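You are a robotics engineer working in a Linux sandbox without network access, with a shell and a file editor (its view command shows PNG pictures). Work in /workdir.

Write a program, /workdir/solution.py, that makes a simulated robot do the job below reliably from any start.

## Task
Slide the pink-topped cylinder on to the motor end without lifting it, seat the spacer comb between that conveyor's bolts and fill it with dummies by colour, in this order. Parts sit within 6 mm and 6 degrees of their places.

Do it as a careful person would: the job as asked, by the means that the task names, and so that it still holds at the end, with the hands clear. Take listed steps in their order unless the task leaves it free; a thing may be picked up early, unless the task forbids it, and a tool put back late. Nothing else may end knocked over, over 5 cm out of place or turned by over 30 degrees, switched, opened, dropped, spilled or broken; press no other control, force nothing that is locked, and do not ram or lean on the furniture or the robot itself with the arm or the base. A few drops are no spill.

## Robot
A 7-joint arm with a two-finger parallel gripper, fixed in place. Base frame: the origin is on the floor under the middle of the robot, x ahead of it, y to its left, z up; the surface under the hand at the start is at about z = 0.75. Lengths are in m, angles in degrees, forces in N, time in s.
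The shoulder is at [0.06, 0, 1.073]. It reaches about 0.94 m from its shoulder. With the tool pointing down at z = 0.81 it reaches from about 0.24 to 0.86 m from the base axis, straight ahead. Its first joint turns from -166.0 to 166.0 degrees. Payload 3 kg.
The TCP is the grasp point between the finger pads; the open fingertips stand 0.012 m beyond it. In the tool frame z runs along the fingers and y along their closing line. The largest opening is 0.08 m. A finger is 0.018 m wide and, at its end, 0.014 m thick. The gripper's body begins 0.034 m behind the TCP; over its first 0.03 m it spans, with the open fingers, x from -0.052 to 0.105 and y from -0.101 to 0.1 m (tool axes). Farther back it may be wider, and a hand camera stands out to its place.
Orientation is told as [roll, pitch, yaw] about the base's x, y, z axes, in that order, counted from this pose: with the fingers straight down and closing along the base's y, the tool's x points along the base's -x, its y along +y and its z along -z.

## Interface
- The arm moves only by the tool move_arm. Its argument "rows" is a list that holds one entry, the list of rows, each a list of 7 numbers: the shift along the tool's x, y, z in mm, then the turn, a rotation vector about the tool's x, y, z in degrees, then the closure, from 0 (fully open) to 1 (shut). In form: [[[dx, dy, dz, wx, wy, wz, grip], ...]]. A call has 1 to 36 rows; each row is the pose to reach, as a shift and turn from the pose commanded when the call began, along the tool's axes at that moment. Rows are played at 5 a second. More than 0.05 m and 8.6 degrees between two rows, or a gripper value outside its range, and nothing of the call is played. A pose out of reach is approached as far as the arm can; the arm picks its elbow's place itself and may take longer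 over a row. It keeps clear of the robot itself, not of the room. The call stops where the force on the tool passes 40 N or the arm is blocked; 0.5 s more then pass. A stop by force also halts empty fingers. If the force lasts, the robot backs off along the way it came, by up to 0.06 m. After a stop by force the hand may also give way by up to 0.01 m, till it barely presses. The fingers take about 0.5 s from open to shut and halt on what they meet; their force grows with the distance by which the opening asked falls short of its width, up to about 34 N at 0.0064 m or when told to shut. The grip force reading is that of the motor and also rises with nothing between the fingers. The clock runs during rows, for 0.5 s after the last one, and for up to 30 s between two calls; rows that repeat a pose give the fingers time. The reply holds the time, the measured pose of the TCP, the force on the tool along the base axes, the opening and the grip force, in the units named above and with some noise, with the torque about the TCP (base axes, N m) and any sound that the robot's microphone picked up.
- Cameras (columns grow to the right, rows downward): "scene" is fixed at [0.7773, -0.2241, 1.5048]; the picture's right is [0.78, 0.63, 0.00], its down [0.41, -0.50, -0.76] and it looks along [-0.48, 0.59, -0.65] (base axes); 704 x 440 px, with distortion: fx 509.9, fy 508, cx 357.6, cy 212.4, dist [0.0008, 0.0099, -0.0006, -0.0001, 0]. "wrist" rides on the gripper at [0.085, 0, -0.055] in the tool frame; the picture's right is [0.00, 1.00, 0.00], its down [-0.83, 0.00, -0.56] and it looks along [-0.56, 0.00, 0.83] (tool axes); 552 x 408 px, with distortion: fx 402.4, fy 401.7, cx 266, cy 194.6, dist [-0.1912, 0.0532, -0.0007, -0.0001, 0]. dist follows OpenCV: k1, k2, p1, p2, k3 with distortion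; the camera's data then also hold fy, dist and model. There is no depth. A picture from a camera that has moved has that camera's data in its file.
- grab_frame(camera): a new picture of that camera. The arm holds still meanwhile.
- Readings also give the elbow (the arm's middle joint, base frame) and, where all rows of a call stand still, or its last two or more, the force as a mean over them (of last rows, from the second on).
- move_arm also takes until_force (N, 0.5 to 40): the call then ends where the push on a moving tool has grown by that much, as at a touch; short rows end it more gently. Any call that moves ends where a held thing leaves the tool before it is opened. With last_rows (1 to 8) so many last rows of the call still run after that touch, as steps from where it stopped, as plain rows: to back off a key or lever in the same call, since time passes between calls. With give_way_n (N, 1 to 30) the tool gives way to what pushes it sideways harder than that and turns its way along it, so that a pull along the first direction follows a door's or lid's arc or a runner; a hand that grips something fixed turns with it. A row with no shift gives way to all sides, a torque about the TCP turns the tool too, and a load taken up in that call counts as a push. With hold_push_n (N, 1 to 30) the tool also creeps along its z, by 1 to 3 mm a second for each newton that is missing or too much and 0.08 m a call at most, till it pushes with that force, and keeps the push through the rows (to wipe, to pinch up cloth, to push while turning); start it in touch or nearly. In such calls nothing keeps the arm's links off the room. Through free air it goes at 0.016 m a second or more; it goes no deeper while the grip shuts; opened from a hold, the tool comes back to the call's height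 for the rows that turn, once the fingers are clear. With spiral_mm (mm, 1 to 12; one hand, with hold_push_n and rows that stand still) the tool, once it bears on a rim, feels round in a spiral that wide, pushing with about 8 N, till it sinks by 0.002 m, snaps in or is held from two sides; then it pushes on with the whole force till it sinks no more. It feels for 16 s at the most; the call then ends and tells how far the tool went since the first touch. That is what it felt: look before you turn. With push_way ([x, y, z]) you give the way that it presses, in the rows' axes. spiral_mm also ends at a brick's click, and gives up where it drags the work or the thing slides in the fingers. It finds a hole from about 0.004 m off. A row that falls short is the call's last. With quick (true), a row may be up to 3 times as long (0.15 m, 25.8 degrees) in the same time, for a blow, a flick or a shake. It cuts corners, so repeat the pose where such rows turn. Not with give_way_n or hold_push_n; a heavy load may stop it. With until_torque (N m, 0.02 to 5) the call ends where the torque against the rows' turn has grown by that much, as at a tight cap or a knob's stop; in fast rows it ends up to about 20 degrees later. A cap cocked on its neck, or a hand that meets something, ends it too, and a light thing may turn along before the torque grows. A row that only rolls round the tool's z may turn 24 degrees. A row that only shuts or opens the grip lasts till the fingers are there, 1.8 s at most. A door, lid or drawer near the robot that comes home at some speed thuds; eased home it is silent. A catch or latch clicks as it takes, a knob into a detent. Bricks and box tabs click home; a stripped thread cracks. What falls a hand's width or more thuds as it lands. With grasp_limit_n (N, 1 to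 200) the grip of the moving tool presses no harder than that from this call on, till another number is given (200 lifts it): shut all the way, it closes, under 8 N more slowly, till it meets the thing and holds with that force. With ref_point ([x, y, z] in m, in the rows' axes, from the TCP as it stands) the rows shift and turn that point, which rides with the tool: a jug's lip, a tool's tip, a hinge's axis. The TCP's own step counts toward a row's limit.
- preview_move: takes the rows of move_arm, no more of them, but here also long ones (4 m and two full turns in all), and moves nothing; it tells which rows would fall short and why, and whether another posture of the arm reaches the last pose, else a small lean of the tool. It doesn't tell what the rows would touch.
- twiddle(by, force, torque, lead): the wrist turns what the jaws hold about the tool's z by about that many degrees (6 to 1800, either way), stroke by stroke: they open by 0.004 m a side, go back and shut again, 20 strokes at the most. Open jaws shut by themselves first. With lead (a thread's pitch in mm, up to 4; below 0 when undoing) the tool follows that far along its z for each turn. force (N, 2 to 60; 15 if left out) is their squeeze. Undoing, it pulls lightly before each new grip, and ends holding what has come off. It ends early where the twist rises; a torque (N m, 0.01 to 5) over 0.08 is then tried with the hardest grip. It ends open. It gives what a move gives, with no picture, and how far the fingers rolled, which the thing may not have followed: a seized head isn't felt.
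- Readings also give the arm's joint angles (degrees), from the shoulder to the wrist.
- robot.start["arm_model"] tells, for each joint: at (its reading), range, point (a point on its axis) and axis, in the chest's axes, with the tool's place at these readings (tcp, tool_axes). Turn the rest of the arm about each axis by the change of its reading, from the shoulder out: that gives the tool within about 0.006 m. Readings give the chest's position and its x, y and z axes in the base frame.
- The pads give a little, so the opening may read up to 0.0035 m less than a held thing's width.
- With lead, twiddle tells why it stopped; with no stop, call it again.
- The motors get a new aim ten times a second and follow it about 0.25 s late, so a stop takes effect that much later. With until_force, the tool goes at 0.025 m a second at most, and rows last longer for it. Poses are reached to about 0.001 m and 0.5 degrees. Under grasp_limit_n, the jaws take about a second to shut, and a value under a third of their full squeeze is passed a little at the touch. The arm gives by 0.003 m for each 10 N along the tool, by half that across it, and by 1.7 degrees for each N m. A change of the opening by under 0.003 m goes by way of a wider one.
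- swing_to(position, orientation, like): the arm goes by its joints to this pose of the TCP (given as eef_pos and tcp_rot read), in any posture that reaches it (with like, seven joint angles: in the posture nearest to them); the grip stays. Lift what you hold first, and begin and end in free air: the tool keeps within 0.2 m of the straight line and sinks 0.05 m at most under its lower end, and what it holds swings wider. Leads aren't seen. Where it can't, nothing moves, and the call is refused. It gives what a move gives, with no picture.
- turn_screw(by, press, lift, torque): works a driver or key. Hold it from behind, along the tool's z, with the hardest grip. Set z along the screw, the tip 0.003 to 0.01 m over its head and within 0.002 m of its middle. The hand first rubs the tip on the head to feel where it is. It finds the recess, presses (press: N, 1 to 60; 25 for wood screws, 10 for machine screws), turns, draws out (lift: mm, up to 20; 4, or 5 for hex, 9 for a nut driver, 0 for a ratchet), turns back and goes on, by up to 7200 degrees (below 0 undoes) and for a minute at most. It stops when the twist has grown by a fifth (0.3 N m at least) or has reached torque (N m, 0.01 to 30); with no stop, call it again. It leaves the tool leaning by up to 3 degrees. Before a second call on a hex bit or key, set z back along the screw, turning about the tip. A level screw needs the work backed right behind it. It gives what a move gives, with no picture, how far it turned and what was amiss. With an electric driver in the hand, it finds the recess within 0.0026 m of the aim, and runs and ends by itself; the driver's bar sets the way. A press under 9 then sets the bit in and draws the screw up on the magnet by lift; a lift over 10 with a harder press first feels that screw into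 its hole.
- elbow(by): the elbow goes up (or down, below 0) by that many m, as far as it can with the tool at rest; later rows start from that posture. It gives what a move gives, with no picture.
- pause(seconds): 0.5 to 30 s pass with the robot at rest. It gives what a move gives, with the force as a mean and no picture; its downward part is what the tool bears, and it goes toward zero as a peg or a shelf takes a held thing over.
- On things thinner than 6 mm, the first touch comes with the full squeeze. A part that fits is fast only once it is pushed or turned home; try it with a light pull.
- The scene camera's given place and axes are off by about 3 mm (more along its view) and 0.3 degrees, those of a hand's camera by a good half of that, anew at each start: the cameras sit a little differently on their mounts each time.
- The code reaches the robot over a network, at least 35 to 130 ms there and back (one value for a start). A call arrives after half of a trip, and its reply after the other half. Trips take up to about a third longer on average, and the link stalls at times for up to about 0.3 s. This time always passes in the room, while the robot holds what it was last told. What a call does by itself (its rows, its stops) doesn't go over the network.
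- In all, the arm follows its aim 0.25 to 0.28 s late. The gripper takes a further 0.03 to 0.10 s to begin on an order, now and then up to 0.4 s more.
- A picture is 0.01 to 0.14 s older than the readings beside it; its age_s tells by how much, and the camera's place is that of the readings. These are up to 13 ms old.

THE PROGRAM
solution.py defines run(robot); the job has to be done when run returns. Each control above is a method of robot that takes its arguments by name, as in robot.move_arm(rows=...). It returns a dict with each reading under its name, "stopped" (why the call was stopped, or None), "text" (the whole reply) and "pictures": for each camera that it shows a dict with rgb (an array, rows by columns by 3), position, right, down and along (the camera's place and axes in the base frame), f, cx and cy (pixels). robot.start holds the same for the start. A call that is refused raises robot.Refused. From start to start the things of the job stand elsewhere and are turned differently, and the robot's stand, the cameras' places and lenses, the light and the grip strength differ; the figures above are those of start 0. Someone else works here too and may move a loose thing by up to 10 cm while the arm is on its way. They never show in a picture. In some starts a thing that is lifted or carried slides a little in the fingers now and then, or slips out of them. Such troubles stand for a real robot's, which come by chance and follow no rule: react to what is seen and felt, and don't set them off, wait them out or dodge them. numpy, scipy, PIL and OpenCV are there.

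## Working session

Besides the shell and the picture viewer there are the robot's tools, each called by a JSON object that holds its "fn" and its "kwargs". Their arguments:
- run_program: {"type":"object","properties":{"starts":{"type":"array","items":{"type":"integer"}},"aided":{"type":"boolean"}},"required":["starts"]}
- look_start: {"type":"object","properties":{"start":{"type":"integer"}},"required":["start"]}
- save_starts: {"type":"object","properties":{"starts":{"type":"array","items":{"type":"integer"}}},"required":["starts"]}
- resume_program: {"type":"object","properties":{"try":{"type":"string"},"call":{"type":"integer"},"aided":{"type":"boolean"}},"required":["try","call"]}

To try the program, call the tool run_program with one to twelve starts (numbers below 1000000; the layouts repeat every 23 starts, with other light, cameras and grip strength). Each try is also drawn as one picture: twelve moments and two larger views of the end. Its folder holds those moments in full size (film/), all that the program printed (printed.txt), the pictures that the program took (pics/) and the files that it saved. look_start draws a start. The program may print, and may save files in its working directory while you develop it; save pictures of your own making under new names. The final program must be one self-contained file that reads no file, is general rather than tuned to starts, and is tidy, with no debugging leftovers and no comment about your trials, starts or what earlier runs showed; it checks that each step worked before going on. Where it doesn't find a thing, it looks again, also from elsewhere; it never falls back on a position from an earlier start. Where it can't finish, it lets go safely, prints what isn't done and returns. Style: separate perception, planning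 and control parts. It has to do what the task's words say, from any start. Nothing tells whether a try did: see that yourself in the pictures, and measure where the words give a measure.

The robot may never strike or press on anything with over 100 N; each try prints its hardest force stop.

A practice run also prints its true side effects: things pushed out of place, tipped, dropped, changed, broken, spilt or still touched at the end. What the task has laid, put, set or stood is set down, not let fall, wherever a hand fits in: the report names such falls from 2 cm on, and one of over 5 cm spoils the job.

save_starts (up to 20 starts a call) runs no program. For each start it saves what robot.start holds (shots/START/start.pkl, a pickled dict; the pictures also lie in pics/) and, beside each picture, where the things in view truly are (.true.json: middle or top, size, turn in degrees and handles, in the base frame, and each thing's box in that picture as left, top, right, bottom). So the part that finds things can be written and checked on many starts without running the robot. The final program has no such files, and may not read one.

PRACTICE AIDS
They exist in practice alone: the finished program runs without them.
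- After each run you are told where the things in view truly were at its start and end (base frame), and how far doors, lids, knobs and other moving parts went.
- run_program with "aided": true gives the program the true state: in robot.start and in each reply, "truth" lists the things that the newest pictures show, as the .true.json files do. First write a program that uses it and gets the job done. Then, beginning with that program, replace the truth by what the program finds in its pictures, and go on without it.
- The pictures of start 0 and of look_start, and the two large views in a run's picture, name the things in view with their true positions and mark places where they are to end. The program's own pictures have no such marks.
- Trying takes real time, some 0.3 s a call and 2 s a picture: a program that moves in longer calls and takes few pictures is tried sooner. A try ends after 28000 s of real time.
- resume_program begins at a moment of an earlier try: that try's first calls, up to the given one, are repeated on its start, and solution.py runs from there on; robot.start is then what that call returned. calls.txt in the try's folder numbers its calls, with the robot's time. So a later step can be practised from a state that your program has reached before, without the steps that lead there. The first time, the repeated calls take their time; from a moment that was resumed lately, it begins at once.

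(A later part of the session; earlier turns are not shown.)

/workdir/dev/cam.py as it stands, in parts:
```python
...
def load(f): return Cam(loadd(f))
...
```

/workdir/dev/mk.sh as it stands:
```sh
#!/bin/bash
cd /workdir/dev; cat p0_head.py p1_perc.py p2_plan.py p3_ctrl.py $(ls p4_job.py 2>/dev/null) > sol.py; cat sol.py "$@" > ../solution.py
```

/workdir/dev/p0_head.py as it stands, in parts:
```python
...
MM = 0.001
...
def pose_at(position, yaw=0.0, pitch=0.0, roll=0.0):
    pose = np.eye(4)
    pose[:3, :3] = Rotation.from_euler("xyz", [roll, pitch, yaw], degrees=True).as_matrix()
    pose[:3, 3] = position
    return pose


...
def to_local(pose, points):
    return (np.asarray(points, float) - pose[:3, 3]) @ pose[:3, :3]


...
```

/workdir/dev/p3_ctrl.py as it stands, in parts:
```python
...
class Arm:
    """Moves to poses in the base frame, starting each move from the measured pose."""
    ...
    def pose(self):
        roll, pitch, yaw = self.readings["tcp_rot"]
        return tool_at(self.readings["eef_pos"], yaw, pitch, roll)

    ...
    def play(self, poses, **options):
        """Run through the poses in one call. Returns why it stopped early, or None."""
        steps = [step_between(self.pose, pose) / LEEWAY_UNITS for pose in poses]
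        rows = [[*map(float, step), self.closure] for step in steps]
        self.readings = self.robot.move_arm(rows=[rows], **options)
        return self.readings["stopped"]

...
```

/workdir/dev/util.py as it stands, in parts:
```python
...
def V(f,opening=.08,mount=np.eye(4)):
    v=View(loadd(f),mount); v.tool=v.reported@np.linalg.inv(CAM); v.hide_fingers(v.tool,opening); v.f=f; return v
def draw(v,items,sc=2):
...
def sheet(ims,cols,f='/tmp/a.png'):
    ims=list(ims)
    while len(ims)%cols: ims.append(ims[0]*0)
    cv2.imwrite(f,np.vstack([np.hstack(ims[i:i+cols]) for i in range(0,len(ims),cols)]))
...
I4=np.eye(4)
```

```bash
cd /workdir/runs/009_start0 && sed -n '26,200p' log.txt | grep -v grab_frame | sed -e 's/ J \[[^]]*\]//' -e 's/ T \[[^]]*\]//' | cut -c1-190; tail -n 14 texts.txt | cut -c1-300
```

```text
25 move 2  t 42.9 [327.4 548.2 995. ] [0.1, -0.1, 45.2] F [0.3, -0.1, -0.4] w 0.08 0.0  {"joints allow a turn about the tool's z of": [110.0, -230.0]}
    cyl [-214.69    4.32   19.  ]
27 move 3  t 44.5 [327.6 548.2 995.1] [0.2, 0.4, 45.2] F [0.3, -0.5, 0.2] w 0.0699 0.0  {'mean force': [0.01, 0.1, 0.16], "joints allow a turn about the tool's z of": [110.0, -230.0]}
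28 move 5  t 46.1 [361.  626.3 974.5] [0.1, -0.1, 45.2] F [-0.5, 1.1, 0.4] w 0.0699 0.0  {"joints allow a turn about the tool's z of": [120.0, -240.0]}
29 move 3  t 47.3 [360.7 628.  934.6] [-0.4, 0.0, 44.7] F [-0.1, 0.6, 0.5] w 0.0699 0.0  {"joints allow a turn about the tool's z of": [120.0, -240.0]}
    confirm cylinder 53 0.9057 [-0.02 -0.08  0.09  0.    0.    0.  ]
31 move 12 {'until_force': 6} t 50.9 [360.9 631.  876.9] [0.1, -0.1, 45.2] F [0.4, -0.6, -0.4] w 0.0699 0.0  {"joints allow a turn about the tool's z of": [120.0, -250.0]}
32 move 2  t 52.1 [360.4 627.5 877.8] [0.1, -0.1, 45.2] F [-0.5, -0.1, -0.8] w 0.0699 0.1  {"joints allow a turn about the tool's z of": [120.0, -250.0]}
33 move 2  t 53.1 [359.5 628.2 877.7] [0.1, -0.1, 44.7] F [0.0, 0.5, 1.2] w 0.0699 0.0  {"joints allow a turn about the tool's z of": [120.0, -250.0]}
34 move 2  t 54.1 [361.9 627.6 878.7] [-0.4, 0.0, 45.2] F [0.8, -0.7, 0.3] w 0.0699 0.1  {"joints allow a turn about the tool's z of": [120.0, -250.0]}
35 move 2  t 55.1 [360.3 627.4 879.2] [0.4, 0.1, 44.7] F [0.7, 0.2, -0.4] w 0.0699 0.1  {"joints allow a turn about the tool's z of": [120.0, -250.0]}
36 move 2  t 56.1 [360.4 629.  877. ] [-0.1, 0.2, 45.2] F [-0.6, 0.0, 1.2] w 0.0699 0.0  {"joints allow a turn about the tool's z of": [120.0, -250.0]}
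    confirm cylinder 53 0.9245 [-0.41  0.16  0.44  0.    0.    0.  ]
38 move 3  t 57.6 [360.4 629.  877. ] [-0.1, 0.2, 45.2] F [-0.1, 0.2, 0.3] w 0.0388 33.5  {'mean force': [-0.3, 0.0, -0.17], "joints allow a turn about the tool's z of": [120.0, -250.0]}
    hold 0.0388 43 1.0 [-0.55  0.09  0.67 -0.01  2.36  0.  ]
40 move 5 {'hold_push_n': 3} t 59.4 [376.4 608.8 876.9] [0.0, 0.1, 45.3] F [-0.2, 1.4, 4.8] w 0.0388 33.6  {"joints allow a turn about the tool's z of": [130.0, -250.0]}
    hold 0.0388 42 1.0 [-0.28  0.06  0.32 -0.01 -0.19 -0.  ]
    slid [-189.96    0.88   18.75]
42 move 21 {'hold_push_n': 3} t 64.5 [468.9 513.5 877. ] [0.0, -0.1, 44.9] F [-0.9, 0.0, 2.2] w 0.0388 34.2  {"joints allow a turn about the tool's z of": [140.0, -240.0]}
    hold 0.0388 42 1.0 [-0.09 -0.03  0.21  0.01 -0.64 -0.  ]
    slid [-57.15  -1.18  19.06]
44 move 21 {'hold_push_n': 3} t 69.4 [563.4 420.9 877. ] [-0.1, -0.1, 45.0] F [-1.1, 0.0, 3.3] w 0.0388 33.7  {"joints allow a turn about the tool's z of": [150.0, -230.0]}
    hold 0.0388 43 1.0 [-0.18  0.33  0.24  0.07  0.03  0.  ]
    slid [74.85 -0.05 19.32]
46 move 21 {'hold_push_n': 3} t 74.3 [656.  328.5 876.9] [-0.1, -0.1, 45.0] F [-1.2, 0.0, 3.8] w 0.0388 34.2  {"joints allow a turn about the tool's z of": [160.0, -220.0]}
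    hold 0.0388 41 1.0 [ 0.21 -0.26  0.15 -0.03  0.11  0.  ]
    slid [205.93   0.25  19.37]
48 move 2  t 75.4 [655.4 328.9 877.5] [-0.1, -0.1, 45.0] F [-0.2, 0.8, 0.0] w 0.0388 33.8  {"joints allow a turn about the tool's z of": [160.0, -220.0]}
49 move 3  t 76.8 [655.3 328.6 877.1] [-0.1, -0.1, 45.0] F [0.2, -1.0, 0.1] w 0.0561 0.0  {'mean force': [-0.1, 0.14, -0.27], "joints allow a turn about the tool's z of": [160.0, -220.0]}
51 move 8  t 79.2 [655.8 330.5 975.6] [-0.1, -0.1, 45.0] F [-0.2, -0.1, 0.1] w 0.0561 0.1  {"joints allow a turn about the tool's z of": [160.0, -200.0]}
52 move 5  t 80.8 [582.9 291.4 997. ] [-0.1, -0.1, 45.0] F [0.1, -0.2, -0.1] w 0.0561 0.2  {"joints allow a turn about the tool's z of": [140.0, -190.0]}
    cyl [205.65   0.32  19.  ]
54 move 17  t 84.9 [ 179.   315.4 1084.6] [0.3, 0.1, 44.9] F [-0.1, 0.8, -1.0] w 0.0561 0.0  {"joints allow a turn about the tool's z of": [120.0, -290.0]}
56 move 3  t 86.6 [ 179.2  315.4 1084.6] [0.3, 0.1, 44.9] F [-0.2, 0.1, -0.5] w 0.0377 0.0  {'mean force': [0.12, 0.11, -0.05], "joints allow a turn about the tool's z of": [120.0, -290.0]}
57 move 10  t 89.2 [303.9 467.3 975.1] [0.0, 0.1, 45.0] F [0.4, -1.4, -0.8] w 0.0377 0.0  {"joints allow a turn about the tool's z of": [100.0, -220.0]}
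58 move 7  t 91.2 [303.6 471.7 841.6] [0.0, 0.1, 45.0] F [-0.7, 1.1, 0.0] w 0.0377 0.1  {"joints allow a turn about the tool's z of": [140.0, -270.0]}
    confirm comb 384 1.0 [-0.52 -0.07  0.16  0.   -0.   -0.01]
60 move 12 {'until_force': 6} t 94.8 [300.2 466.6 783.3] [0.0, 0.0, 45.0] F [0.6, 1.3, -0.5] w 0.0377 0.0  {"joints allow a turn about the tool's z of": [140.0, -270.0]}
61 move 2  t 95.8 [303.  469.6 786.1] [0.0, 0.0, 45.0] F [-0.2, -0.1, 0.8] w 0.0377 0.0  {"joints allow a turn about the tool's z of": [140.0, -270.0]}
62 move 2  t 96.8 [301.4 469.4 786.1] [0.0, 0.0, 45.0] F [-0.1, 0.5, 0.0] w 0.0377 0.0  {"joints allow a turn about the tool's z of": [140.0, -270.0]}
63 move 2  t 97.8 [303.1 469.6 786.1] [0.0, 0.0, 45.0] F [-0.2, 0.1, 0.0] w 0.0377 0.1  {"joints allow a turn about the tool's z of": [140.0, -270.0]}
64 move 2  t 98.8 [302.2 468.9 786.3] [0.0, 0.0, 45.0] F [-0.7, 0.0, -0.2] w 0.0377 0.1  {"joints allow a turn about the tool's z of": [140.0, -270.0]}
65 move 2  t 99.8 [302.1 468.8 785. ] [0.0, 0.0, 45.0] F [-0.1, 0.2, 1.0] w 0.0377 0.1  {"joints allow a turn about the tool's z of": [140.0, -270.0]}
    confirm comb 220 1.0 [-0.16  0.14 -0.05  0.    0.    0.03]
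67 move 3  t 101.3 [302.1 468.7 785. ] [0.0, 0.0, 45.0] F [0.1, -0.3, 0.3] w 0.0076 33.9  {'mean force': [-0.1, -0.22, 0.08], "joints allow a turn about the tool's z of": [140.0, -270.0]}
    hold 0.0076 202 1.0 [-0.36  0.73  0.74  0.14 -0.    0.03]
69 move 13  t 104.7 [302.8 468.2 975.1] [0.0, 0.1, 45.0] F [-1.0, 0.1, -1.3] w 0.0076 33.7  {"joints allow a turn about the tool's z of": [100.0, -220.0]}
    hold 0.0076 205 1.0 [-0.01 -0.27 -0.25  0.11  0.04  0.04]
71 move 9  t 107.2 [506.5 474.3 973.8] [0.0, 0.0, 45.0] F [-0.6, 0.1, -1.9] w 0.0076 34.3  {"joints allow a turn about the tool's z of": [150.0, -220.0]}
72 move 4  t 108.6 [510.6 472.7 904.3] [0.0, 0.3, 45.0] F [0.0, 0.0, -1.8] w 0.0076 33.4  {"joints allow a turn about the tool's z of": [150.0, -240.0]}
    hold 0.0076 204 1.0 [ 0.09  0.14  0.08 -0.02 -0.07 -0.04]
74 move 3  t 110.0 [510.  473.6 885.2] [0.0, 0.3, 45.0] F [0.9, -0.1, -0.9] w 0.0076 34.0  {"joints allow a turn about the tool's z of": [150.0, -240.0]}
75 move 2  t 111.0 [508.  473.6 884.7] [0.0, 0.3, 45.0] F [-0.9, 0.0, -1.1] w 0.0076 34.3  {"joints allow a turn about the tool's z of": [150.0, -240.0]}
76 move 2  t 112.0 [510.4 472.5 885.5] [0.0, 0.3, 45.0] F [0.1, 0.2, -1.2] w 0.0076 34.7  {"joints allow a turn about the tool's z of": [150.0, -240.0]}
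77 move 2  t 113.0 [508.8 472.6 884.1] [0.0, 0.3, 45.0] F [-0.3, -0.2, -1.6] w 0.0076 33.6  {"joints allow a turn about the tool's z of": [150.0, -240.0]}
78 move 2  t 114.0 [508.8 472.6 884.8] [-0.1, -0.2, 45.0] F [0.3, 0.7, -0.4] w 0.0076 33.7  {"joints allow a turn about the tool's z of": [150.0, -240.0]}
    hold 0.0076 206 1.0 [ 0.04 -0.14 -0.2  -0.04  0.1   0.02]
80 move 2  t 115.1 [508.8 472.6 884.4] [0.0, 0.3, 45.0] F [-0.4, 0.4, -1.7] w 0.0076 34.5  {"joints allow a turn about the tool's z of": [150.0, -240.0]}
81 move 2  t 116.1 [509.6 471.8 883.8] [0.0, 0.3, 45.0] F [0.0, -0.5, -1.9] w 0.0076 34.0  {"joints allow a turn about the tool's z of": [150.0, -240.0]}
82 move 2  t 117.1 [509.8 473.8 883.7] [0.0, 0.3, 45.0] F [0.3, 0.6, -0.7] w 0.0076 33.9  {"joints allow a turn about the tool's z of": [150.0, -240.0]}
83 move 2  t 118.3 [509.3 473.1 882.8] [-0.1, 0.0, 45.0] F [0.6, -0.3, -0.6] w 0.0076 33.8  {"joints allow a turn about the tool's z of": [150.0, -240.0]}
84 move 2  t 119.3 [509.6 473.2 884.1] [0.0, 0.3, 45.0] F [-0.2, 0.4, -0.3] w 0.0076 33.7  {"joints allow a turn about the tool's z of": [150.0, -240.0]}
85 move 20 {'until_force': 4} t 123.0 [510.3 472.5 866.1] [0.0, 0.3, 45.0] F [0.1, -0.7, 0.6] w 0.0076 34.4 stopped in row 15: the force on the tool changed by as much as was asked; the comm
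    hold 0.0076 203 1.0 [-0.4   0.36  0.33  0.02 -0.07  0.  ]
    lowered [ 0.6   0.7   2.64 -0.09 -0.    0.02]
87 move 3  t 124.5 [510.2 472.2 865.9] [0.0, 0.3, 45.0] F [-0.2, -0.2, 0.4] w 0.0235 0.0  {'mean force': [0.0, -0.06, -0.01], "joints allow a turn about the tool's z of": [150.0, -240.0]}
89 move 8  t 126.8 [507.8 470.4 974.4] [0.0, 0.2, 45.0] F [-1.0, 0.0, 0.1] w 0.0235 0.1  {"joints allow a turn about the tool's z of": [150.0, -220.0]}
90 move 4  t 128.2 [464.5 428.8 994.7] [0.0, -0.1, 45.0] F [0.5, -0.7, -0.4] w 0.0235 0.0  {"joints allow a turn about the tool's z of": [120.0, -210.0]}
92 move 15  t 131.9 [535.5 414.  993.4] [0.2, 0.2, 115.0] F [-0.2, -0.4, 0.0] w 0.0235 0.0  {"joints allow a turn about the tool's z of": [200.0, -140.0]}
    seated 1.0 [ 1.05  0.33  2.46 -0.04 -0.09 -0.07]
94 move 15  t 135.7 [ 347.9  144.9 1087. ] [0.0, -0.2, 45.0] F [0.1, 0.5, -1.0] w 0.0235 0.2  {"joints allow a turn about the tool's z of": [160.0, -250.0]}
    dummies {'red': [(array([ 0.03, -0.32, -0.06]), 1.0), (array([ 0.06, -0.2 , -0.06]), 1.0)], 'purple': [(array([ 0.26, -0.25, -0.06]), 1.0), (array([ 0.19, -0.14, -0.06]), 0.84)]}
96 move 3  t 137.5 [ 347.9  145.  1087. ] [0.0, -0.2, 45.0] F [0.3, 0.1, 0.0] w 0.0702 0.0  {'mean force': [0.11, -0.02, -0.1], "joints allow a turn about the tool's z of": [160.0, -250.0]}
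97 move 15  t 141.1 [303.2 225.1 972.7] [-0.2, 0.1, 116.6] F [-0.7, -0.4, 0.1] w 0.0702 0.0  {"joints allow a turn about the tool's z of": [220.0, -180.0]}
98 move 6  t 142.9 [302.7 227.9 855.3] [-0.2, 0.1, 116.6] F [0.5, 0.8, 0.7] w 0.0702 0.1  {"joints allow a turn about the tool's z of": [200.0, -180.0]}
    confirm red dummy 128 1.0 [ 1.25  0.21 -1.73  0.   -0.    0.13]
100 move 12 {'until_force': 6} t 146.5 [302.9 225.4 800.8] [0.2, -0.1, 116.9] F [0.0, -0.9, 0.7] w 0.0702 0.0  {"joints allow a turn about the tool's z of": [240.0, -180.0]}
101 move 2  t 147.5 [303.1 226.9 798.3] [0.2, -0.1, 116.9] F [0.3, -0.2, 0.3] w 0.0702 0.0  {"joints allow a turn about the tool's z of": [240.0, -180.0]}
102 move 2  t 148.5 [302.1 228.1 799.8] [0.2, -0.1, 116.9] F [0.3, -0.1, -0.3] w 0.0702 0.0  {"joints allow a turn about the tool's z of": [240.0, -180.0]}
103 move 2  t 149.5 [302.1 226.7 799. ] [-0.2, 0.1, 116.8] F [0.3, -0.3, 0.8] w 0.0702 0.0  {"joints allow a turn about the tool's z of": [240.0, -190.0]}
104 move 2  t 150.5 [303.4 228.  798.9] [-0.2, 0.1, 116.8] F [-0.7, 0.3, -0.1] w 0.0702 0.1  {"joints allow a turn about the tool's z of": [240.0, -180.0]}
105 move 2  t 151.5 [303.3 228.  798.9] [-0.2, 0.1, 116.8] F [-0.1, -0.1, -0.3] w 0.0702 0.0  {"joints allow a turn about the tool's z of": [240.0, -180.0]}
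    confirm red dummy 87 1.0 [ 0.69  0.07 -0.05 -0.    0.    0.05]
107 move 3  t 153.0 [303.7 227.5 798.7] [0.2, 0.2, 116.8] F [0.5, 0.0, -1.0] w 0.0388 33.9  {'mean force': [0.17, 0.26, -0.08], "joints allow a turn about the tool's z of": [240.0, -180.0]}
    hold 0.0388 58 1.0 [ 1.22  1.2   0.86 -0.21  0.5  -0.  ]
109 move 13  t 156.3 [302.6 226.1 975.3] [0.2, 0.2, 116.8] F [0.0, -0.4, -0.1] w 0.0388 33.3  {"joints allow a turn about the tool's z of": [220.0, -180.0]}
    hold 0.0388 58 1.0 [ 0.   -0.13 -0.27 -0.01 -0.33 -0.  ]
111 move 15  t 160.0 [439.  547.  976.8] [0.0, -0.6, 115.3] F [0.5, 0.7, -0.5] w 0.0388 33.7  {"joints allow a turn about the tool's z of": [210.0, -180.0]}
112 move 2  t 161.0 [439.3 545.9 957.8] [0.4, 0.1, 114.8] F [-0.7, -0.9, 0.1] w 0.0388 34.3  {"joints allow a turn about the tool's z of": [210.0, -160.0]}
    hold 0.0388 58 0.9828 [ 0.36 -0.05 -0.37 -0.01 -0.37 -0.  ]
    hole 152 1.0 [0.14 0.11 0.   0.   0.   0.04]
114 move 6  t 163.0 [435.8 547.9 905.3] [0.4, 0.1, 114.8] F [0.1, -0.1, 0.2] w 0.0388 34.2  {"joints allow a turn about the tool's z of": [210.0, -180.0]}
115 move 2  t 164.0 [438.7 546.2 903.2] [0.4, 0.1, 114.8] F [-0.9, 0.3, -1.1] w 0.0388 34.0  {"joints allow a turn about the tool's z of": [210.0, -180.0]}
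116 move 2  t 165.0 [437.6 545.5 904.1] [-0.2, 0.4, 115.3] F [0.6, 0.2, 0.4] w 0.0388 33.9  {"joints allow a turn about the tool's z of": [210.0, -180.0]}
117 move 2  t 166.0 [438.6 546.3 904. ] [0.4, 0.1, 114.7] F [-0.4, 0.2, -0.1] w 0.0388 34.1  {"joints allow a turn about the tool's z of": [210.0, -180.0]}
118 move 2  t 167.0 [437.2 546.3 903.9] [0.4, 0.1, 115.3] F [-0.5, 0.1, -0.1] w 0.0388 33.5  {"joints allow a turn about the tool's z of": [210.0, -180.0]}
    hold 0.0388 58 0.8103 [ 0.51  0.08 -0.1   0.07  1.34 -0.  ]
120 move 2  t 168.1 [438.  545.4 903.7] [0.1, -1.0, 114.8] F [-0.6, 0.3, -0.8] w 0.0388 33.7  {"joints allow a turn about the tool's z of": [210.0, -180.0]}
121 move 2  t 169.1 [438.  545.4 902.3] [0.1, -1.0, 114.8] F [-0.2, 0.0, -0.4] w 0.0388 34.1  {"joints allow a turn about the tool's z of": [210.0, -180.0]}
122 move 2  t 170.1 [437.2 546.1 903.4] [0.1, -1.0, 115.3] F [0.0, 0.3, 0.0] w 0.0388 33.7  {"joints allow a turn about the tool's z of": [210.0, -180.0]}
123 move 2  t 171.2 [438.7 545.1 902.7] [0.2, -1.5, 114.8] F [0.2, 0.0, -0.3] w 0.0388 34.2  {"joints allow a turn about the tool's z of": [210.0, -180.0]}
124 move 2  t 172.2 [437.9 545.8 902.7] [0.1, -1.0, 115.3] F [-0.6, -0.7, -0.9] w 0.0388 34.2  {"joints allow a turn about the tool's z of": [210.0, -180.0]}
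125 move 22 {'until_force': 4} t 177.1 [438.7 546.5 878.2] [0.1, -1.0, 114.8] F [0.3, -0.4, 0.5] w 0.0388 33.6 stopped in row 21: the force on the tool changed by as much as was asked; the c
    hold 0.0388 58 0.0862 [-2.08  0.35  1.01  0.02  0.61 -0.  ]
chest axes: [[1.0, 0.0, 0.0], [0.0, 1.0, 0.0], [0.0, 0.0, 1.0]]
125 time: 177.1
eef_pos: [0.4387, 0.5465, 0.8782]
tcp_rot: [0.1, -1.0, 114.8]
contact_force: [0.3, -0.4, 0.5]
wrist_torque: [-0.01, -0.03, 0.02]
grip_width: 0.0388
grasp_force: 33.6
joint angles: [60.0, 33.3, -5.5, 100.9, 5.5, 45.6, -63.1]
elbow: [0.1885, 0.2052, 1.2914]
joints allow a turn about the tool's z of: [210.0, -180.0]
chest position: [0.0, 0.0001, 1.0732]
chest axes: [[1.0, 0.0, 0.0], [0.0, 1.0, 0.0], [0.0, 0.0, 1.0]]
stopped in row 21: the force on the tool changed by as much as was asked; the commanded pose now lies on the row's line, as far along as the tool got
```

View /workdir/runs/009_start0/film.png

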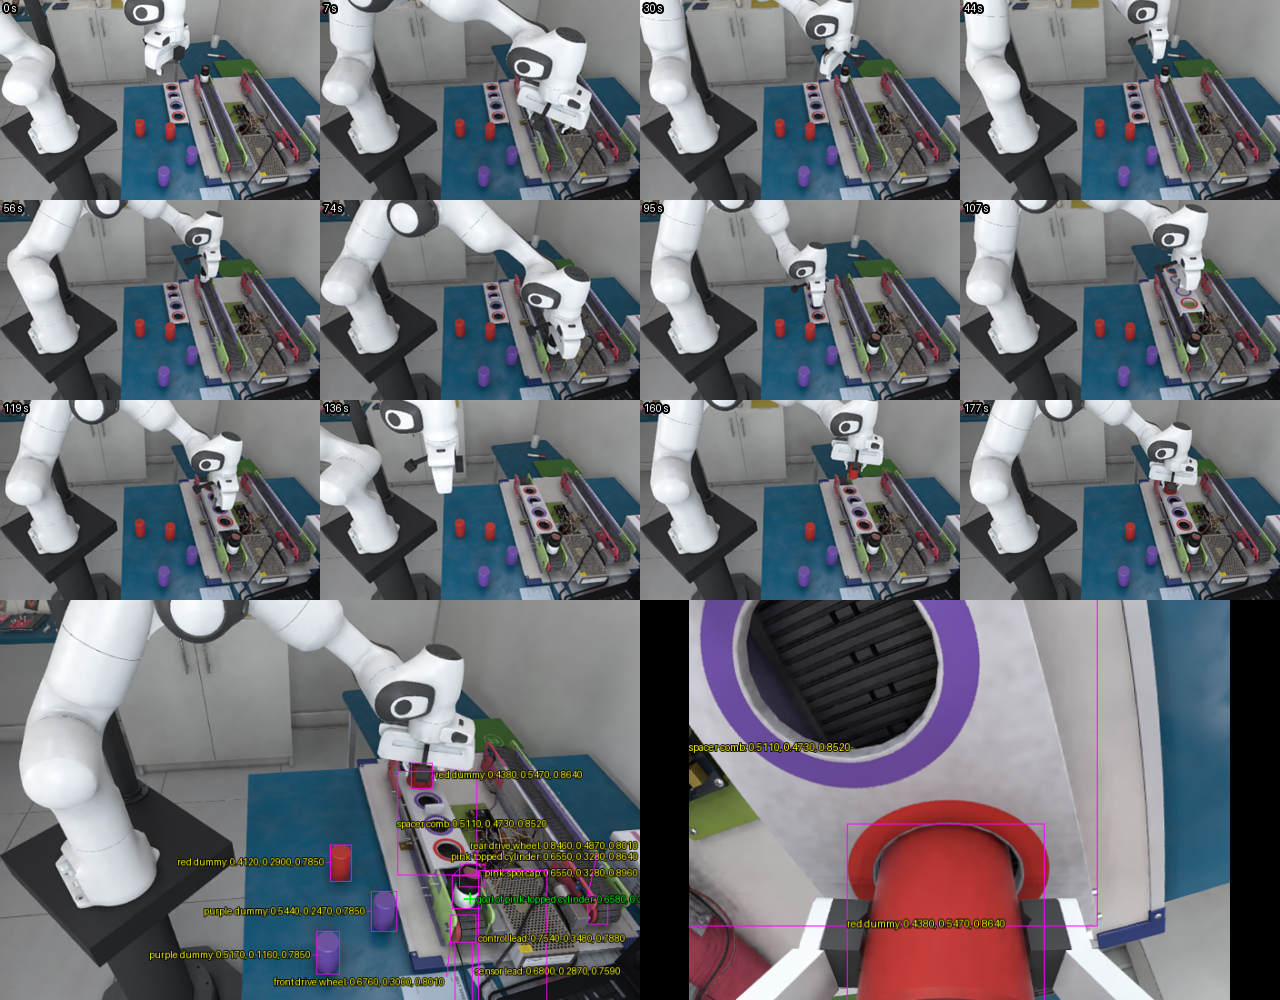

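```bash
cd /workdir/dev && ls ../runs/009_start0/pics | grep png | tr '\n' ' '; cat > t10.py <<'E'
from util import *
r='../runs/009_start0/'
m,C,K=pickle.load(open(r+'state.pkl','rb'))
print(C[:3,3],K[:3,3]*1000)
ims=[draw(V(r+f'pics/{n:03d}_wrist.png',o,m),[],1.4) for n,o in ((73,.008),(88,.024),(91,.024),(93,.024),(99,.07),(113,.039))]
sheet(ims,2)
E
python3 t10.py
```

```text
000_scene.png 000_wrist.png 001_wrist.png 002_scene.png 004_wrist.png 007_wrist.png 009_wrist.png 012_wrist.png 014_wrist.png 017_wrist.png 019_wrist.png 022_wrist.png 024_wrist.png 027_wrist.png 029_wrist.png 031_wrist.png 036_wrist.png 045_wrist.png 047_wrist.png 049_wrist.png 052_wrist.png 054_wrist.png 057_wrist.png 060_wrist.png 064_wrist.png 066_wrist.png 071_wrist.png 080_wrist.png 082_wrist.png 084_wrist.png 088_wrist.png 095_wrist.png 103_wrist.png 105_wrist.png 109_wrist.png 111_wrist.png 114_wrist.png 119_wrist.png 127_wrist.png 129_wrist.png 131_wrist.png 135_wrist.png 141_wrist.png 149_wrist.png [0.51 0.47 0.85] [510.43 472.89 851.61]Traceback (most recent call last):
  File "/workdir/dev/t10.py", line 5, in <module>
    ims=[draw(V(r+f'pics/{n:03d}_wrist.png',o,m),[],1.4) for n,o in ((73,.008),(88,.024),(91,.024),(93,.024),(99,.07),(113,.039))]
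              ~^^^^^^^^^^^^^^^^^^^^^^^^^^^^^^^^^
  File "/workdir/dev/util.py", line 7, in V
    v=View(loadd(f),mount); v.tool=v.reported@np.linalg.inv(CAM); v.hide_fingers(v.tool,opening); v.f=f; return v
           ~~~~~^^^
  File "/workdir/dev/cam.py", line 23, in loadd
    d=json.load(open(f.replace('.png','.json'))); d['rgb']=cv2.imread(f)[...,::-1].copy(); return d
                ~~~~^^^^^^^^^^^^^^^^^^^^^^^^^^^
FileNotFoundError: [Errno 2] No such file or directory: '../runs/009_start0/pics/073_wrist.json'
```

View /tmp/a.png

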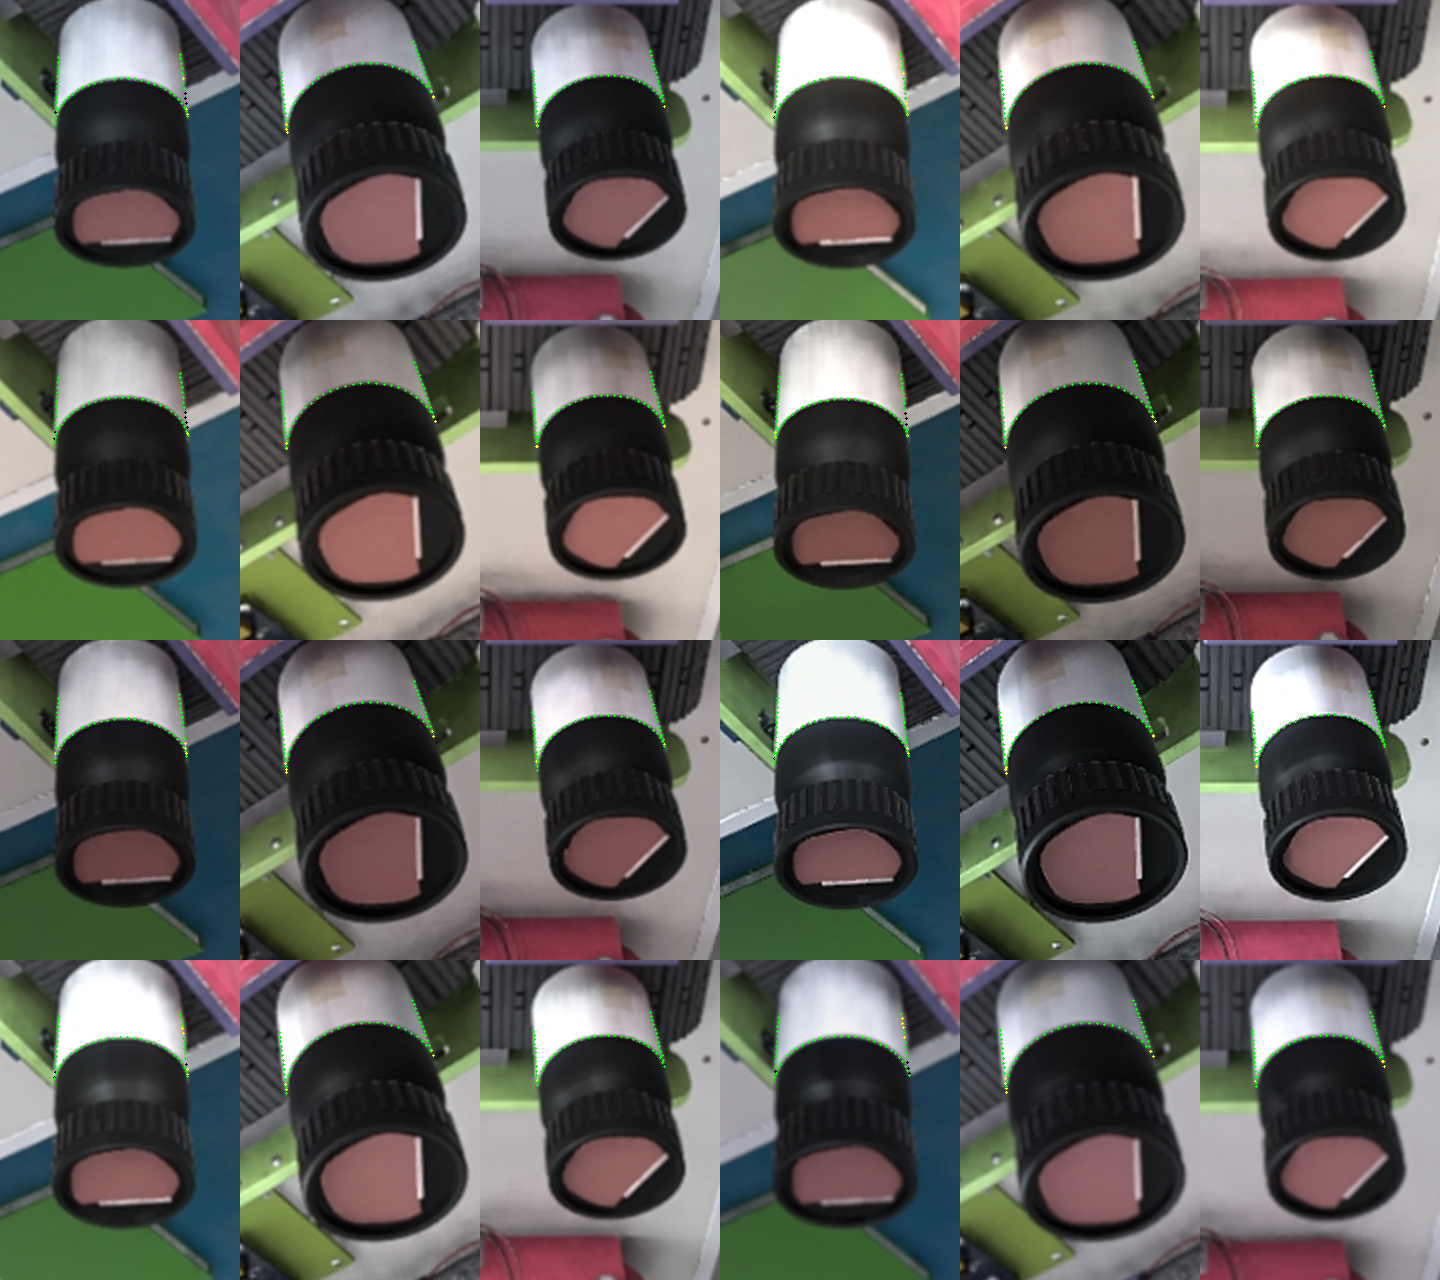

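```bash
cd /workdir/dev && cat >> util.py <<'E'
import re,os
def pics(r):
    """call number -> (file, opening)"""
    fs=sorted((f for f in glob.glob(r+'/pics/*.png') if '/000_' not in f),key=lambda f:int(os.path.basename(f).split('_')[0])); out={}; w=.08; k=0
    for l in open(r+'/log.txt'):
        m=re.search(r' w ([-\d.]+) ',l)
        if m: w=float(m.group(1))
        if 'grab_frame' in l and k<len(fs): out[int(l.split()[0])]=(fs[k],w); k+=1
    return out
def RUN(name):
    r=glob.glob(f'/workdir/runs/{name}')[0]; P=pics(r)
    m,C,K=pickle.load(open(r+'/state.pkl','rb')) if os.path.exists(r+'/state.pkl') else (I4,None,None)
    def g(n): return V(*P[n],m)
    g.P=P; g.r=r
    return g,C,K
E
cat > t10.py <<'E'
from util import *
g,C,K=RUN('009_start0')
sheet([draw(g(n),[],1.4) for n in (73,88,91,93,99,113)],2)
E
python3 t10.py
```

```text
(no output)
```

View /tmp/a.png

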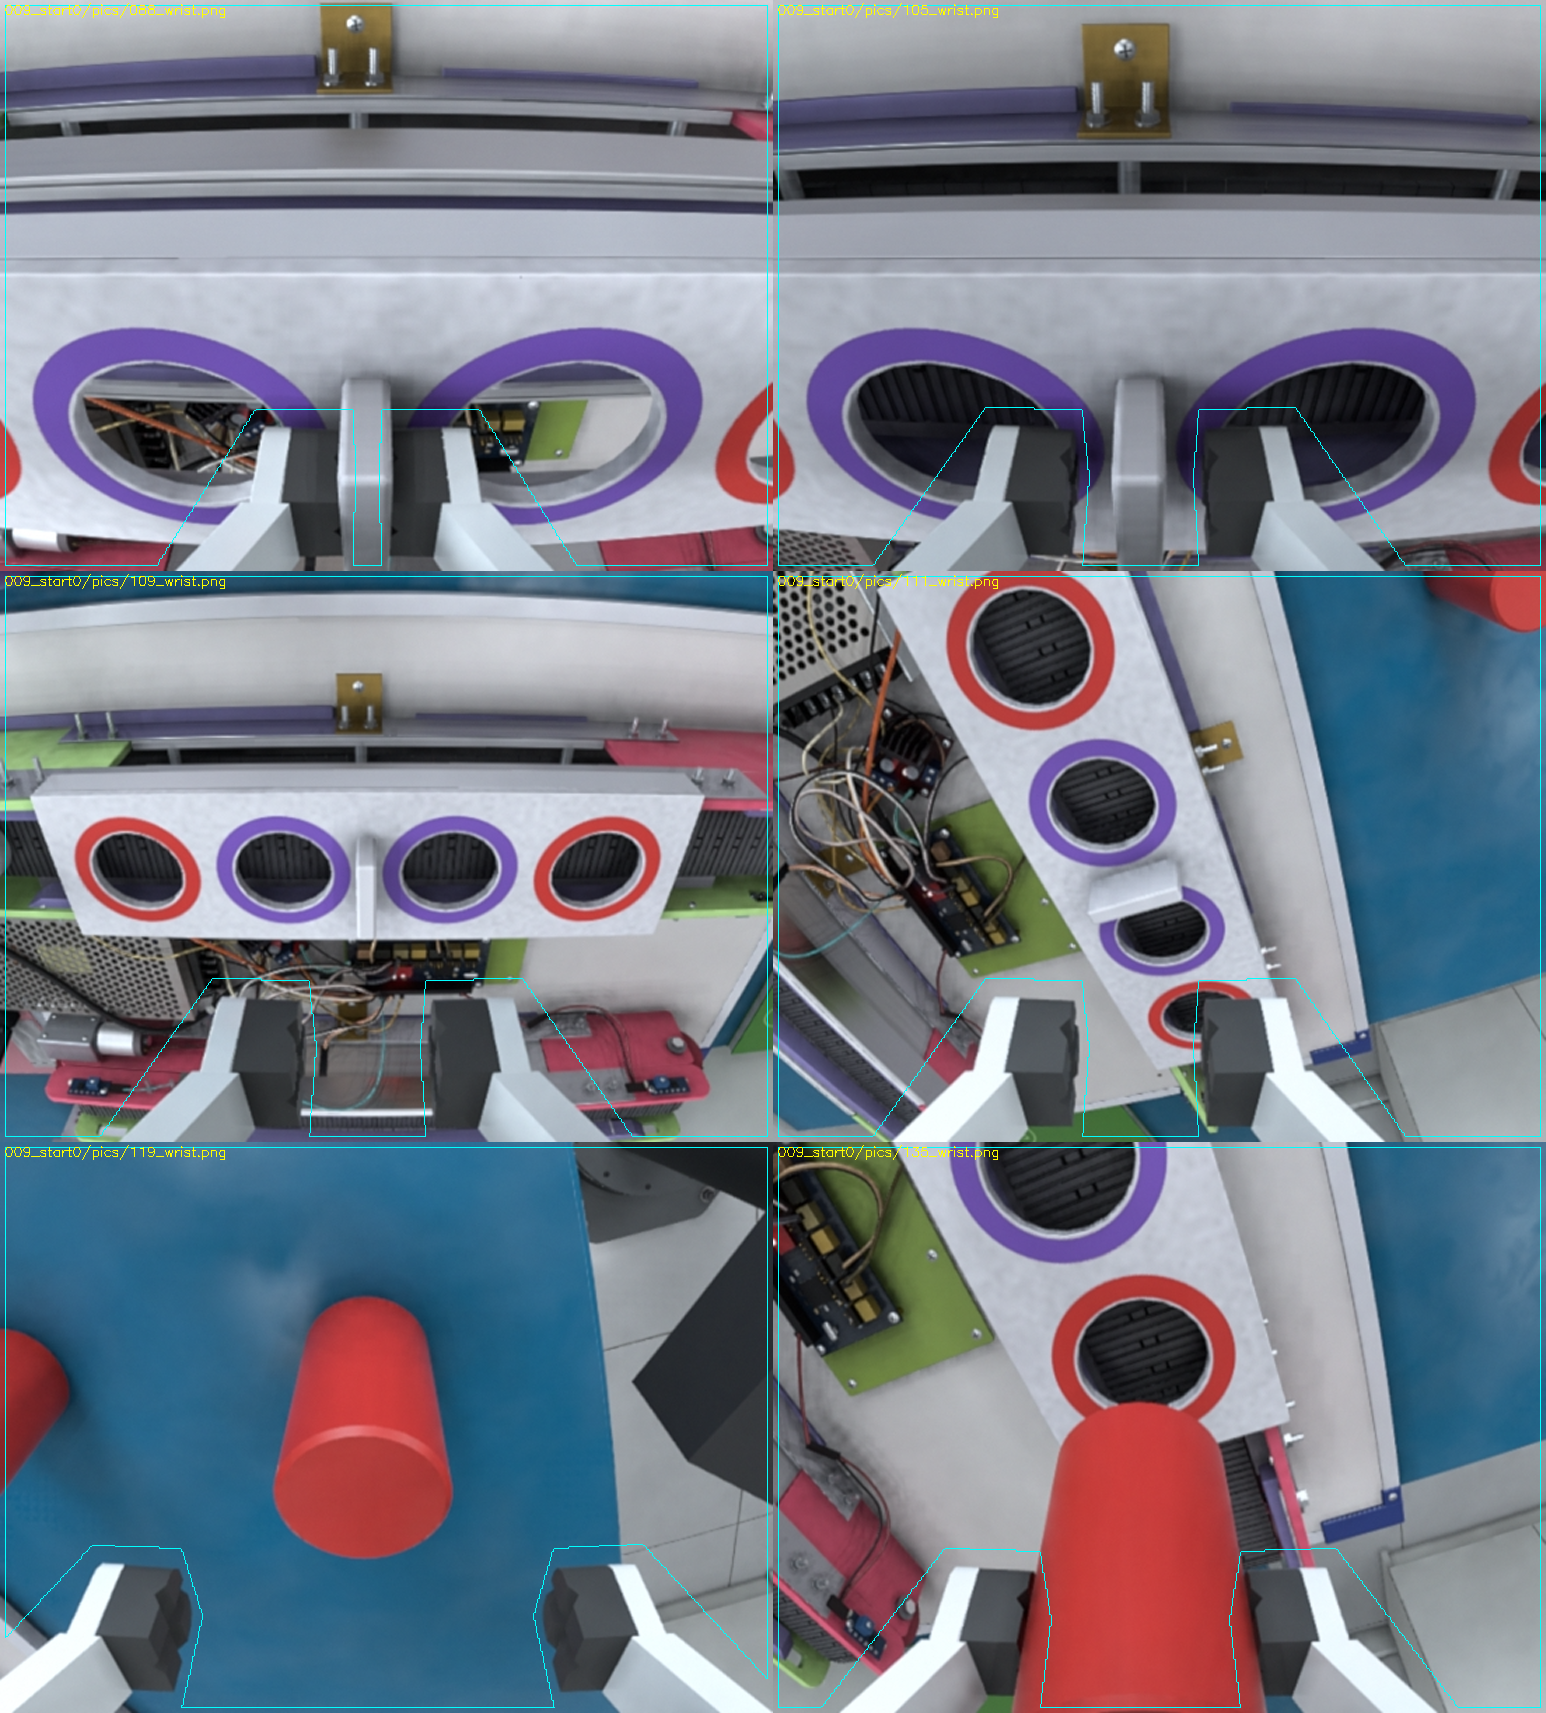

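```bash
cd /workdir/dev && sed -n '83,89p' ../runs/009_start0/calls.txt | cut -c1-150; cat > x_probe.py <<'E'

def run(robot):
    np.set_printoptions(precision=2, suppress=True)
    arm=Arm(robot); arm.closure=1.0
    C=pose_at([.5096,.4733,.8452],-45)
    def rep(n): print(n,to_local(C,arm.pose[:3,3])*1000,np.array(arm.readings['contact_force'])@C[:3,:3],arm.readings['stopped'] and 'stop')
    def mv(d,n=5,**k):
        d=C[:3,:3]@np.array(d)*MM; arm.play([pose_at(d*(i+1)/n)@arm.pose for i in range(n)],**k)
    rep('0')
    for i in range(3): mv([0,0,-2]); rep('down')
    mv([0,0,6.3]); rep('up')
    for i in range(5): mv([1.5,0,0]); rep('+x')
    mv([-7.5,0,0])
    for i in range(5): mv([-1.5,0,0]); rep('-x')
    mv([7.5,0,0])
    for i in range(3): mv([0,1,0]); rep('+y')
    mv([0,-3,0])
    for i in range(4): mv([0,-1,0]); rep('-y')
E
./mk.sh x_probe.py; python3 -c "
from util import *
g,C,K=RUN('009_start0'); print(C[:3,3]*1000)"
```

```text
83 118.3 s move_arm
84 119.3 s move_arm
85 123.0 s move_arm
86 123.1 s grab_frame
87 124.5 s move_arm
88 124.6 s grab_frame
89 126.8 s move_arm
[509.45 473.4  845.15]
```

{"fn": "resume_program", "kwargs": {"try": "009_start0", "call": 85}}

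```text
start 0: the program ran to its end; ended at 162 s after 25 calls; force stops 0; side effects: comb is still touched; picture: runs/010_start0/film.png
truly, at the start (base frame, m): pink-topped cylinder middle [0.361, 0.628, 0.864], turned -45.0 degrees; spacer comb middle [0.303, 0.47, 0.771], turned -45.0 degrees; red dummy middle [0.304, 0.227, 0.785], turned 1.0 degrees; purple dummy middle [0.544, 0.247, 0.785], turned -144.0 degrees; purple dummy middle [0.517, 0.116, 0.785], turned -110.0 degrees; red dummy middle [0.412, 0.29, 0.785], turned 171.0 degrees; pink-spot cap middle [0.361, 0.628, 0.896], turned -45.0 degrees; front drive wheel middle [0.676, 0.3, 0.801], turned to 0.0 degrees (shut 0.0, open 360.0); sensor lead middle [0.68, 0.287, 0.759]
truly, at the end (base frame, m): pink-topped cylinder middle [0.655, 0.328, 0.864], turned -45.0 degrees; spacer comb middle [0.51, 0.473, 0.853], turned -45.0 degrees; red dummy middle [0.304, 0.227, 0.785], turned 1.0 degrees; purple dummy middle [0.544, 0.247, 0.785], turned -144.0 degrees; purple dummy middle [0.517, 0.116, 0.785], turned -110.0 degrees; red dummy middle [0.412, 0.29, 0.785], turned 171.0 degrees; pink-spot cap middle [0.655, 0.328, 0.896], turned -45.0 degrees; front drive wheel middle [0.676, 0.3, 0.801], turned to 0.0 degrees (shut 0.0, open 360.0); sensor lead middle [0.68, 0.287, 0.759]; control lead middle [0.754, 0.348, 0.788]; rear drive wheel middle [0.846, 0.487, 0.801], turned to 0.0 degrees (shut 0.0, open 360.0); pin note middle [0.758, 0.248, 0.75], its own corners [[0.712, 0.261, 0.75], [0.787, 0.21, 0.75], [0.804, 0.236, 0.75], [0.73, 0.286, 0.75]], 100% lying open; speed table note middle [0.7, 0.175, 0.751], its own corners [[0.628, 0.174, 0.75], [0.698, 0.103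, 0.75], [0.772, 0.177, 0.75], [0.702, 0.248, 0.75]], 100% lying open; wiring list middle [0.857, 0.355, 0.75], turned -42.0 degrees
truly, parts that move: front drive wheel turns from 0 (shut) to 360 (open) degrees: 0 at the start, 0 to 0 on the way, 0 at the end; power switch turns from -11 (shut) to 11 (open) degrees: 11 at the start, 11 to 11 on the way, 11 at the end; rear drive wheel turns from 0 (shut) to 360 (open) degrees: 0 at the start, 0 to 0 on the way, 0 at the end
0 [ 0.99 -0.   21.2 ] [0.21 0.21 0.7 ] stop
down [ 0.57 -0.71 21.  ] [-0.35  0.78  2.4 ] None
down [ 0.64 -0.78 21.  ] [-1.7  -0.99  8.4 ] None
down [ 0.71 -0.14 21.  ] [ 0.07 -6.43 11.  ] None
up [ 0.64 -1.34 21.  ] [-0.28 -0.42 -0.1 ] None
+x [ 1.7  -1.41 20.9 ] [-0.42 -0.    0.5 ] None
+x [ 2.83 -0.42 20.7 ] [-0.    0.57  0.1 ] None
+x [ 2.9  -1.34 20.9 ] [-3.11 -0.71  0.  ] None
+x [ 2.97 -0.99 20.9 ] [-5.37 -1.41  0.9 ] None
+x [ 3.04 -0.92 21.2 ] [-9.33 -1.56  0.8 ] None
-x [-1.27 -0.85 20.9 ] [ 0.07  0.49 -0.6 ] None
-x [-2.05 -0.78 20.9 ] [ 0.21 -0.49  0.  ] None
-x [-3.04 -0.64 20.8 ] [ 2.83  0.14 -0.8 ] None
-x [-3.11 -0.14 20.9 ] [ 4.88 -2.62  1.6 ] None
-x [-3.11 -0.14 20.9 ] [ 7.14 -1.63  0.3 ] None
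+y [ 1.13 -0.   21.  ] [-0.07 -4.74 -0.1 ] None
+y [ 1.13 -0.   20.9 ] [ 1.13 -4.38  0.7 ] None
+y [ 1.06  0.07 20.9 ] [ 0.  -8.2  0.4] None
-y [ 0.35 -1.34 20.7 ] [ 0.42 -0.42  0.2 ] None
-y [ 0.64 -1.48 21.1 ] [ 1.7   2.97 -1.2 ] None
-y [ 0.57 -1.56 20.8 ] [-0.35  7.14 -1.8 ] None
-y [ 0.57 -1.7  21.  ] [-1.06 12.09 -3.8 ] None
```

```bash
cd /workdir/runs/009_start0 && grep -E '^(3[1-6]|6[0-5]|7[4-8]|8[0-5]|11[4-8]|12[0-5]) move' log.txt | sed -e 's/ F .*//' -e "s/{[^}]*}//" > /tmp/a.txt; for n in 31 32 33 34 35 36 60 61 62 63 64 65 74 75 76 77 78 80 81 82 83 84 85 114 115 116 117 118 120 121 122 123 124 125; do grep -A8 "^$n time" texts.txt | grep 'joint angles' | cut -d: -f2; done > /tmp/b.txt; paste /tmp/a.txt /tmp/b.txt
```

```text
31 move 12  t 50.9 [360.9 631.  876.9] [0.1, -0.1, 45.2]	 [77.0, 40.1, -15.1, 90.7, 12.6, 50.8, 12.2]
32 move 2  t 52.1 [360.4 627.5 877.8] [0.1, -0.1, 45.2]	 [77.0, 39.4, -15.1, 91.7, 12.5, 50.4, 12.0]
33 move 2  t 53.1 [359.5 628.2 877.7] [0.1, -0.1, 44.7]	 [77.1, 39.5, -15.2, 91.5, 12.5, 50.5, 12.6]
34 move 2  t 54.1 [361.9 627.6 878.7] [-0.4, 0.0, 45.2]	 [77.2, 39.6, -15.4, 91.2, 12.0, 51.0, 12.4]
35 move 2  t 55.1 [360.3 627.4 879.2] [0.4, 0.1, 44.7]	 [76.8, 39.4, -15.0, 91.5, 12.7, 50.8, 12.3]
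36 move 2  t 56.1 [360.4 629.  877. ] [-0.1, 0.2, 45.2]	 [77.0, 39.9, -15.0, 90.9, 12.3, 51.1, 12.3]
60 move 12  t 94.8 [300.2 466.6 783.3] [0.0, 0.0, 45.0]	 [62.9, 27.2, -0.1, 131.0, 0.2, 21.9, 17.7]
61 move 2  t 95.8 [303.  469.6 786.1] [0.0, 0.0, 45.0]	 [62.8, 27.2, -0.1, 130.3, 0.2, 22.5, 17.5]
62 move 2  t 96.8 [301.4 469.4 786.1] [0.0, 0.0, 45.0]	 [62.9, 27.1, -0.1, 130.5, 0.2, 22.5, 17.7]
63 move 2  t 97.8 [303.1 469.6 786.1] [0.0, 0.0, 45.0]	 [62.8, 27.2, -0.1, 130.3, 0.2, 22.5, 17.5]
64 move 2  t 98.8 [302.2 468.9 786.3] [0.0, 0.0, 45.0]	 [62.8, 27.1, -0.1, 130.5, 0.2, 22.4, 17.6]
65 move 2  t 99.8 [302.1 468.8 785. ] [0.0, 0.0, 45.0]	 [62.8, 27.2, -0.1, 130.5, 0.2, 22.3, 17.6]
74 move 3  t 110.0 [510.  473.6 885.2] [0.0, 0.3, 45.0]	 [51.3, 31.1, -5.3, 103.2, 3.8, 46.1, -0.8]
75 move 2  t 111.0 [508.  473.6 884.7] [0.0, 0.3, 45.0]	 [51.4, 31.0, -5.2, 103.5, 3.7, 46.0, -0.7]
76 move 2  t 112.0 [510.4 472.5 885.5] [0.0, 0.3, 45.0]	 [51.2, 31.0, -5.3, 103.3, 3.7, 46.1, -0.9]
77 move 2  t 113.0 [508.8 472.6 884.1] [0.0, 0.3, 45.0]	 [51.2, 31.0, -5.2, 103.6, 3.7, 45.9, -0.8]
78 move 2  t 114.0 [508.8 472.6 884.8] [-0.1, -0.2, 45.0]	 [51.3, 30.7, -5.3, 104.1, 3.7, 45.2, -0.8]
80 move 2  t 115.1 [508.8 472.6 884.4] [0.0, 0.3, 45.0]	 [51.2, 31.0, -5.2, 103.6, 3.7, 45.9, -0.8]
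81 move 2  t 116.1 [509.6 471.8 883.8] [0.0, 0.3, 45.0]	 [51.1, 31.0, -5.2, 103.6, 3.7, 45.9, -0.9]
82 move 2  t 117.1 [509.8 473.8 883.7] [0.0, 0.3, 45.0]	 [51.2, 31.3, -5.2, 103.2, 3.7, 46.0, -0.8]
83 move 2  t 118.3 [509.3 473.1 882.8] [-0.1, 0.0, 45.0]	 [51.2, 31.1, -5.2, 103.7, 3.7, 45.4, -0.8]
84 move 2  t 119.3 [509.6 473.2 884.1] [0.0, 0.3, 45.0]	 [51.2, 31.2, -5.2, 103.3, 3.7, 46.0, -0.8]
85 move 20  t 123.0 [510.3 472.5 866.1] [0.0, 0.3, 45.0]	 [50.9, 32.9, -4.9, 103.4, 3.8, 44.1, -1.0]
114 move 6  t 163.0 [435.8 547.9 905.3] [0.4, 0.1, 114.8]	 [61.4, 31.1, -6.6, 99.9, 4.7, 49.6, -62.1]
115 move 2  t 164.0 [438.7 546.2 903.2] [0.4, 0.1, 114.8]	 [61.1, 31.3, -6.6, 99.9, 4.7, 49.4, -62.4]
116 move 2  t 165.0 [437.6 545.5 904.1] [-0.2, 0.4, 115.3]	 [61.5, 31.0, -6.8, 100.5, 4.0, 48.9, -62.3]
117 move 2  t 166.0 [438.6 546.3 904. ] [0.4, 0.1, 114.7]	 [61.1, 31.3, -6.6, 99.8, 4.7, 49.5, -62.4]
118 move 2  t 167.0 [437.2 546.3 903.9] [0.4, 0.1, 115.3]	 [61.1, 31.2, -6.4, 100.0, 4.6, 49.4, -62.7]
120 move 2  t 168.1 [438.  545.4 903.7] [0.1, -1.0, 114.8]	 [60.5, 30.8, -6.1, 100.9, 5.5, 48.2, -63.1]
121 move 2  t 169.1 [438.  545.4 902.3] [0.1, -1.0, 114.8]	 [60.5, 30.9, -6.1, 100.9, 5.5, 48.1, -63.1]
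122 move 2  t 170.1 [437.2 546.1 903.4] [0.1, -1.0, 115.3]	 [60.5, 30.8, -6.0, 100.8, 5.4, 48.2, -63.5]
123 move 2  t 171.2 [438.7 545.1 902.7] [0.2, -1.5, 114.8]	 [60.1, 30.8, -5.8, 101.0, 5.9, 47.9, -63.6]
124 move 2  t 172.2 [437.9 545.8 902.7] [0.1, -1.0, 115.3]	 [60.4, 30.9, -5.9, 100.8, 5.3, 48.2, -63.5]
125 move 22  t 177.1 [438.7 546.5 878.2] [0.1, -1.0, 114.8]	 [60.0, 33.3, -5.5, 100.9, 5.5, 45.6, -63.1]
```

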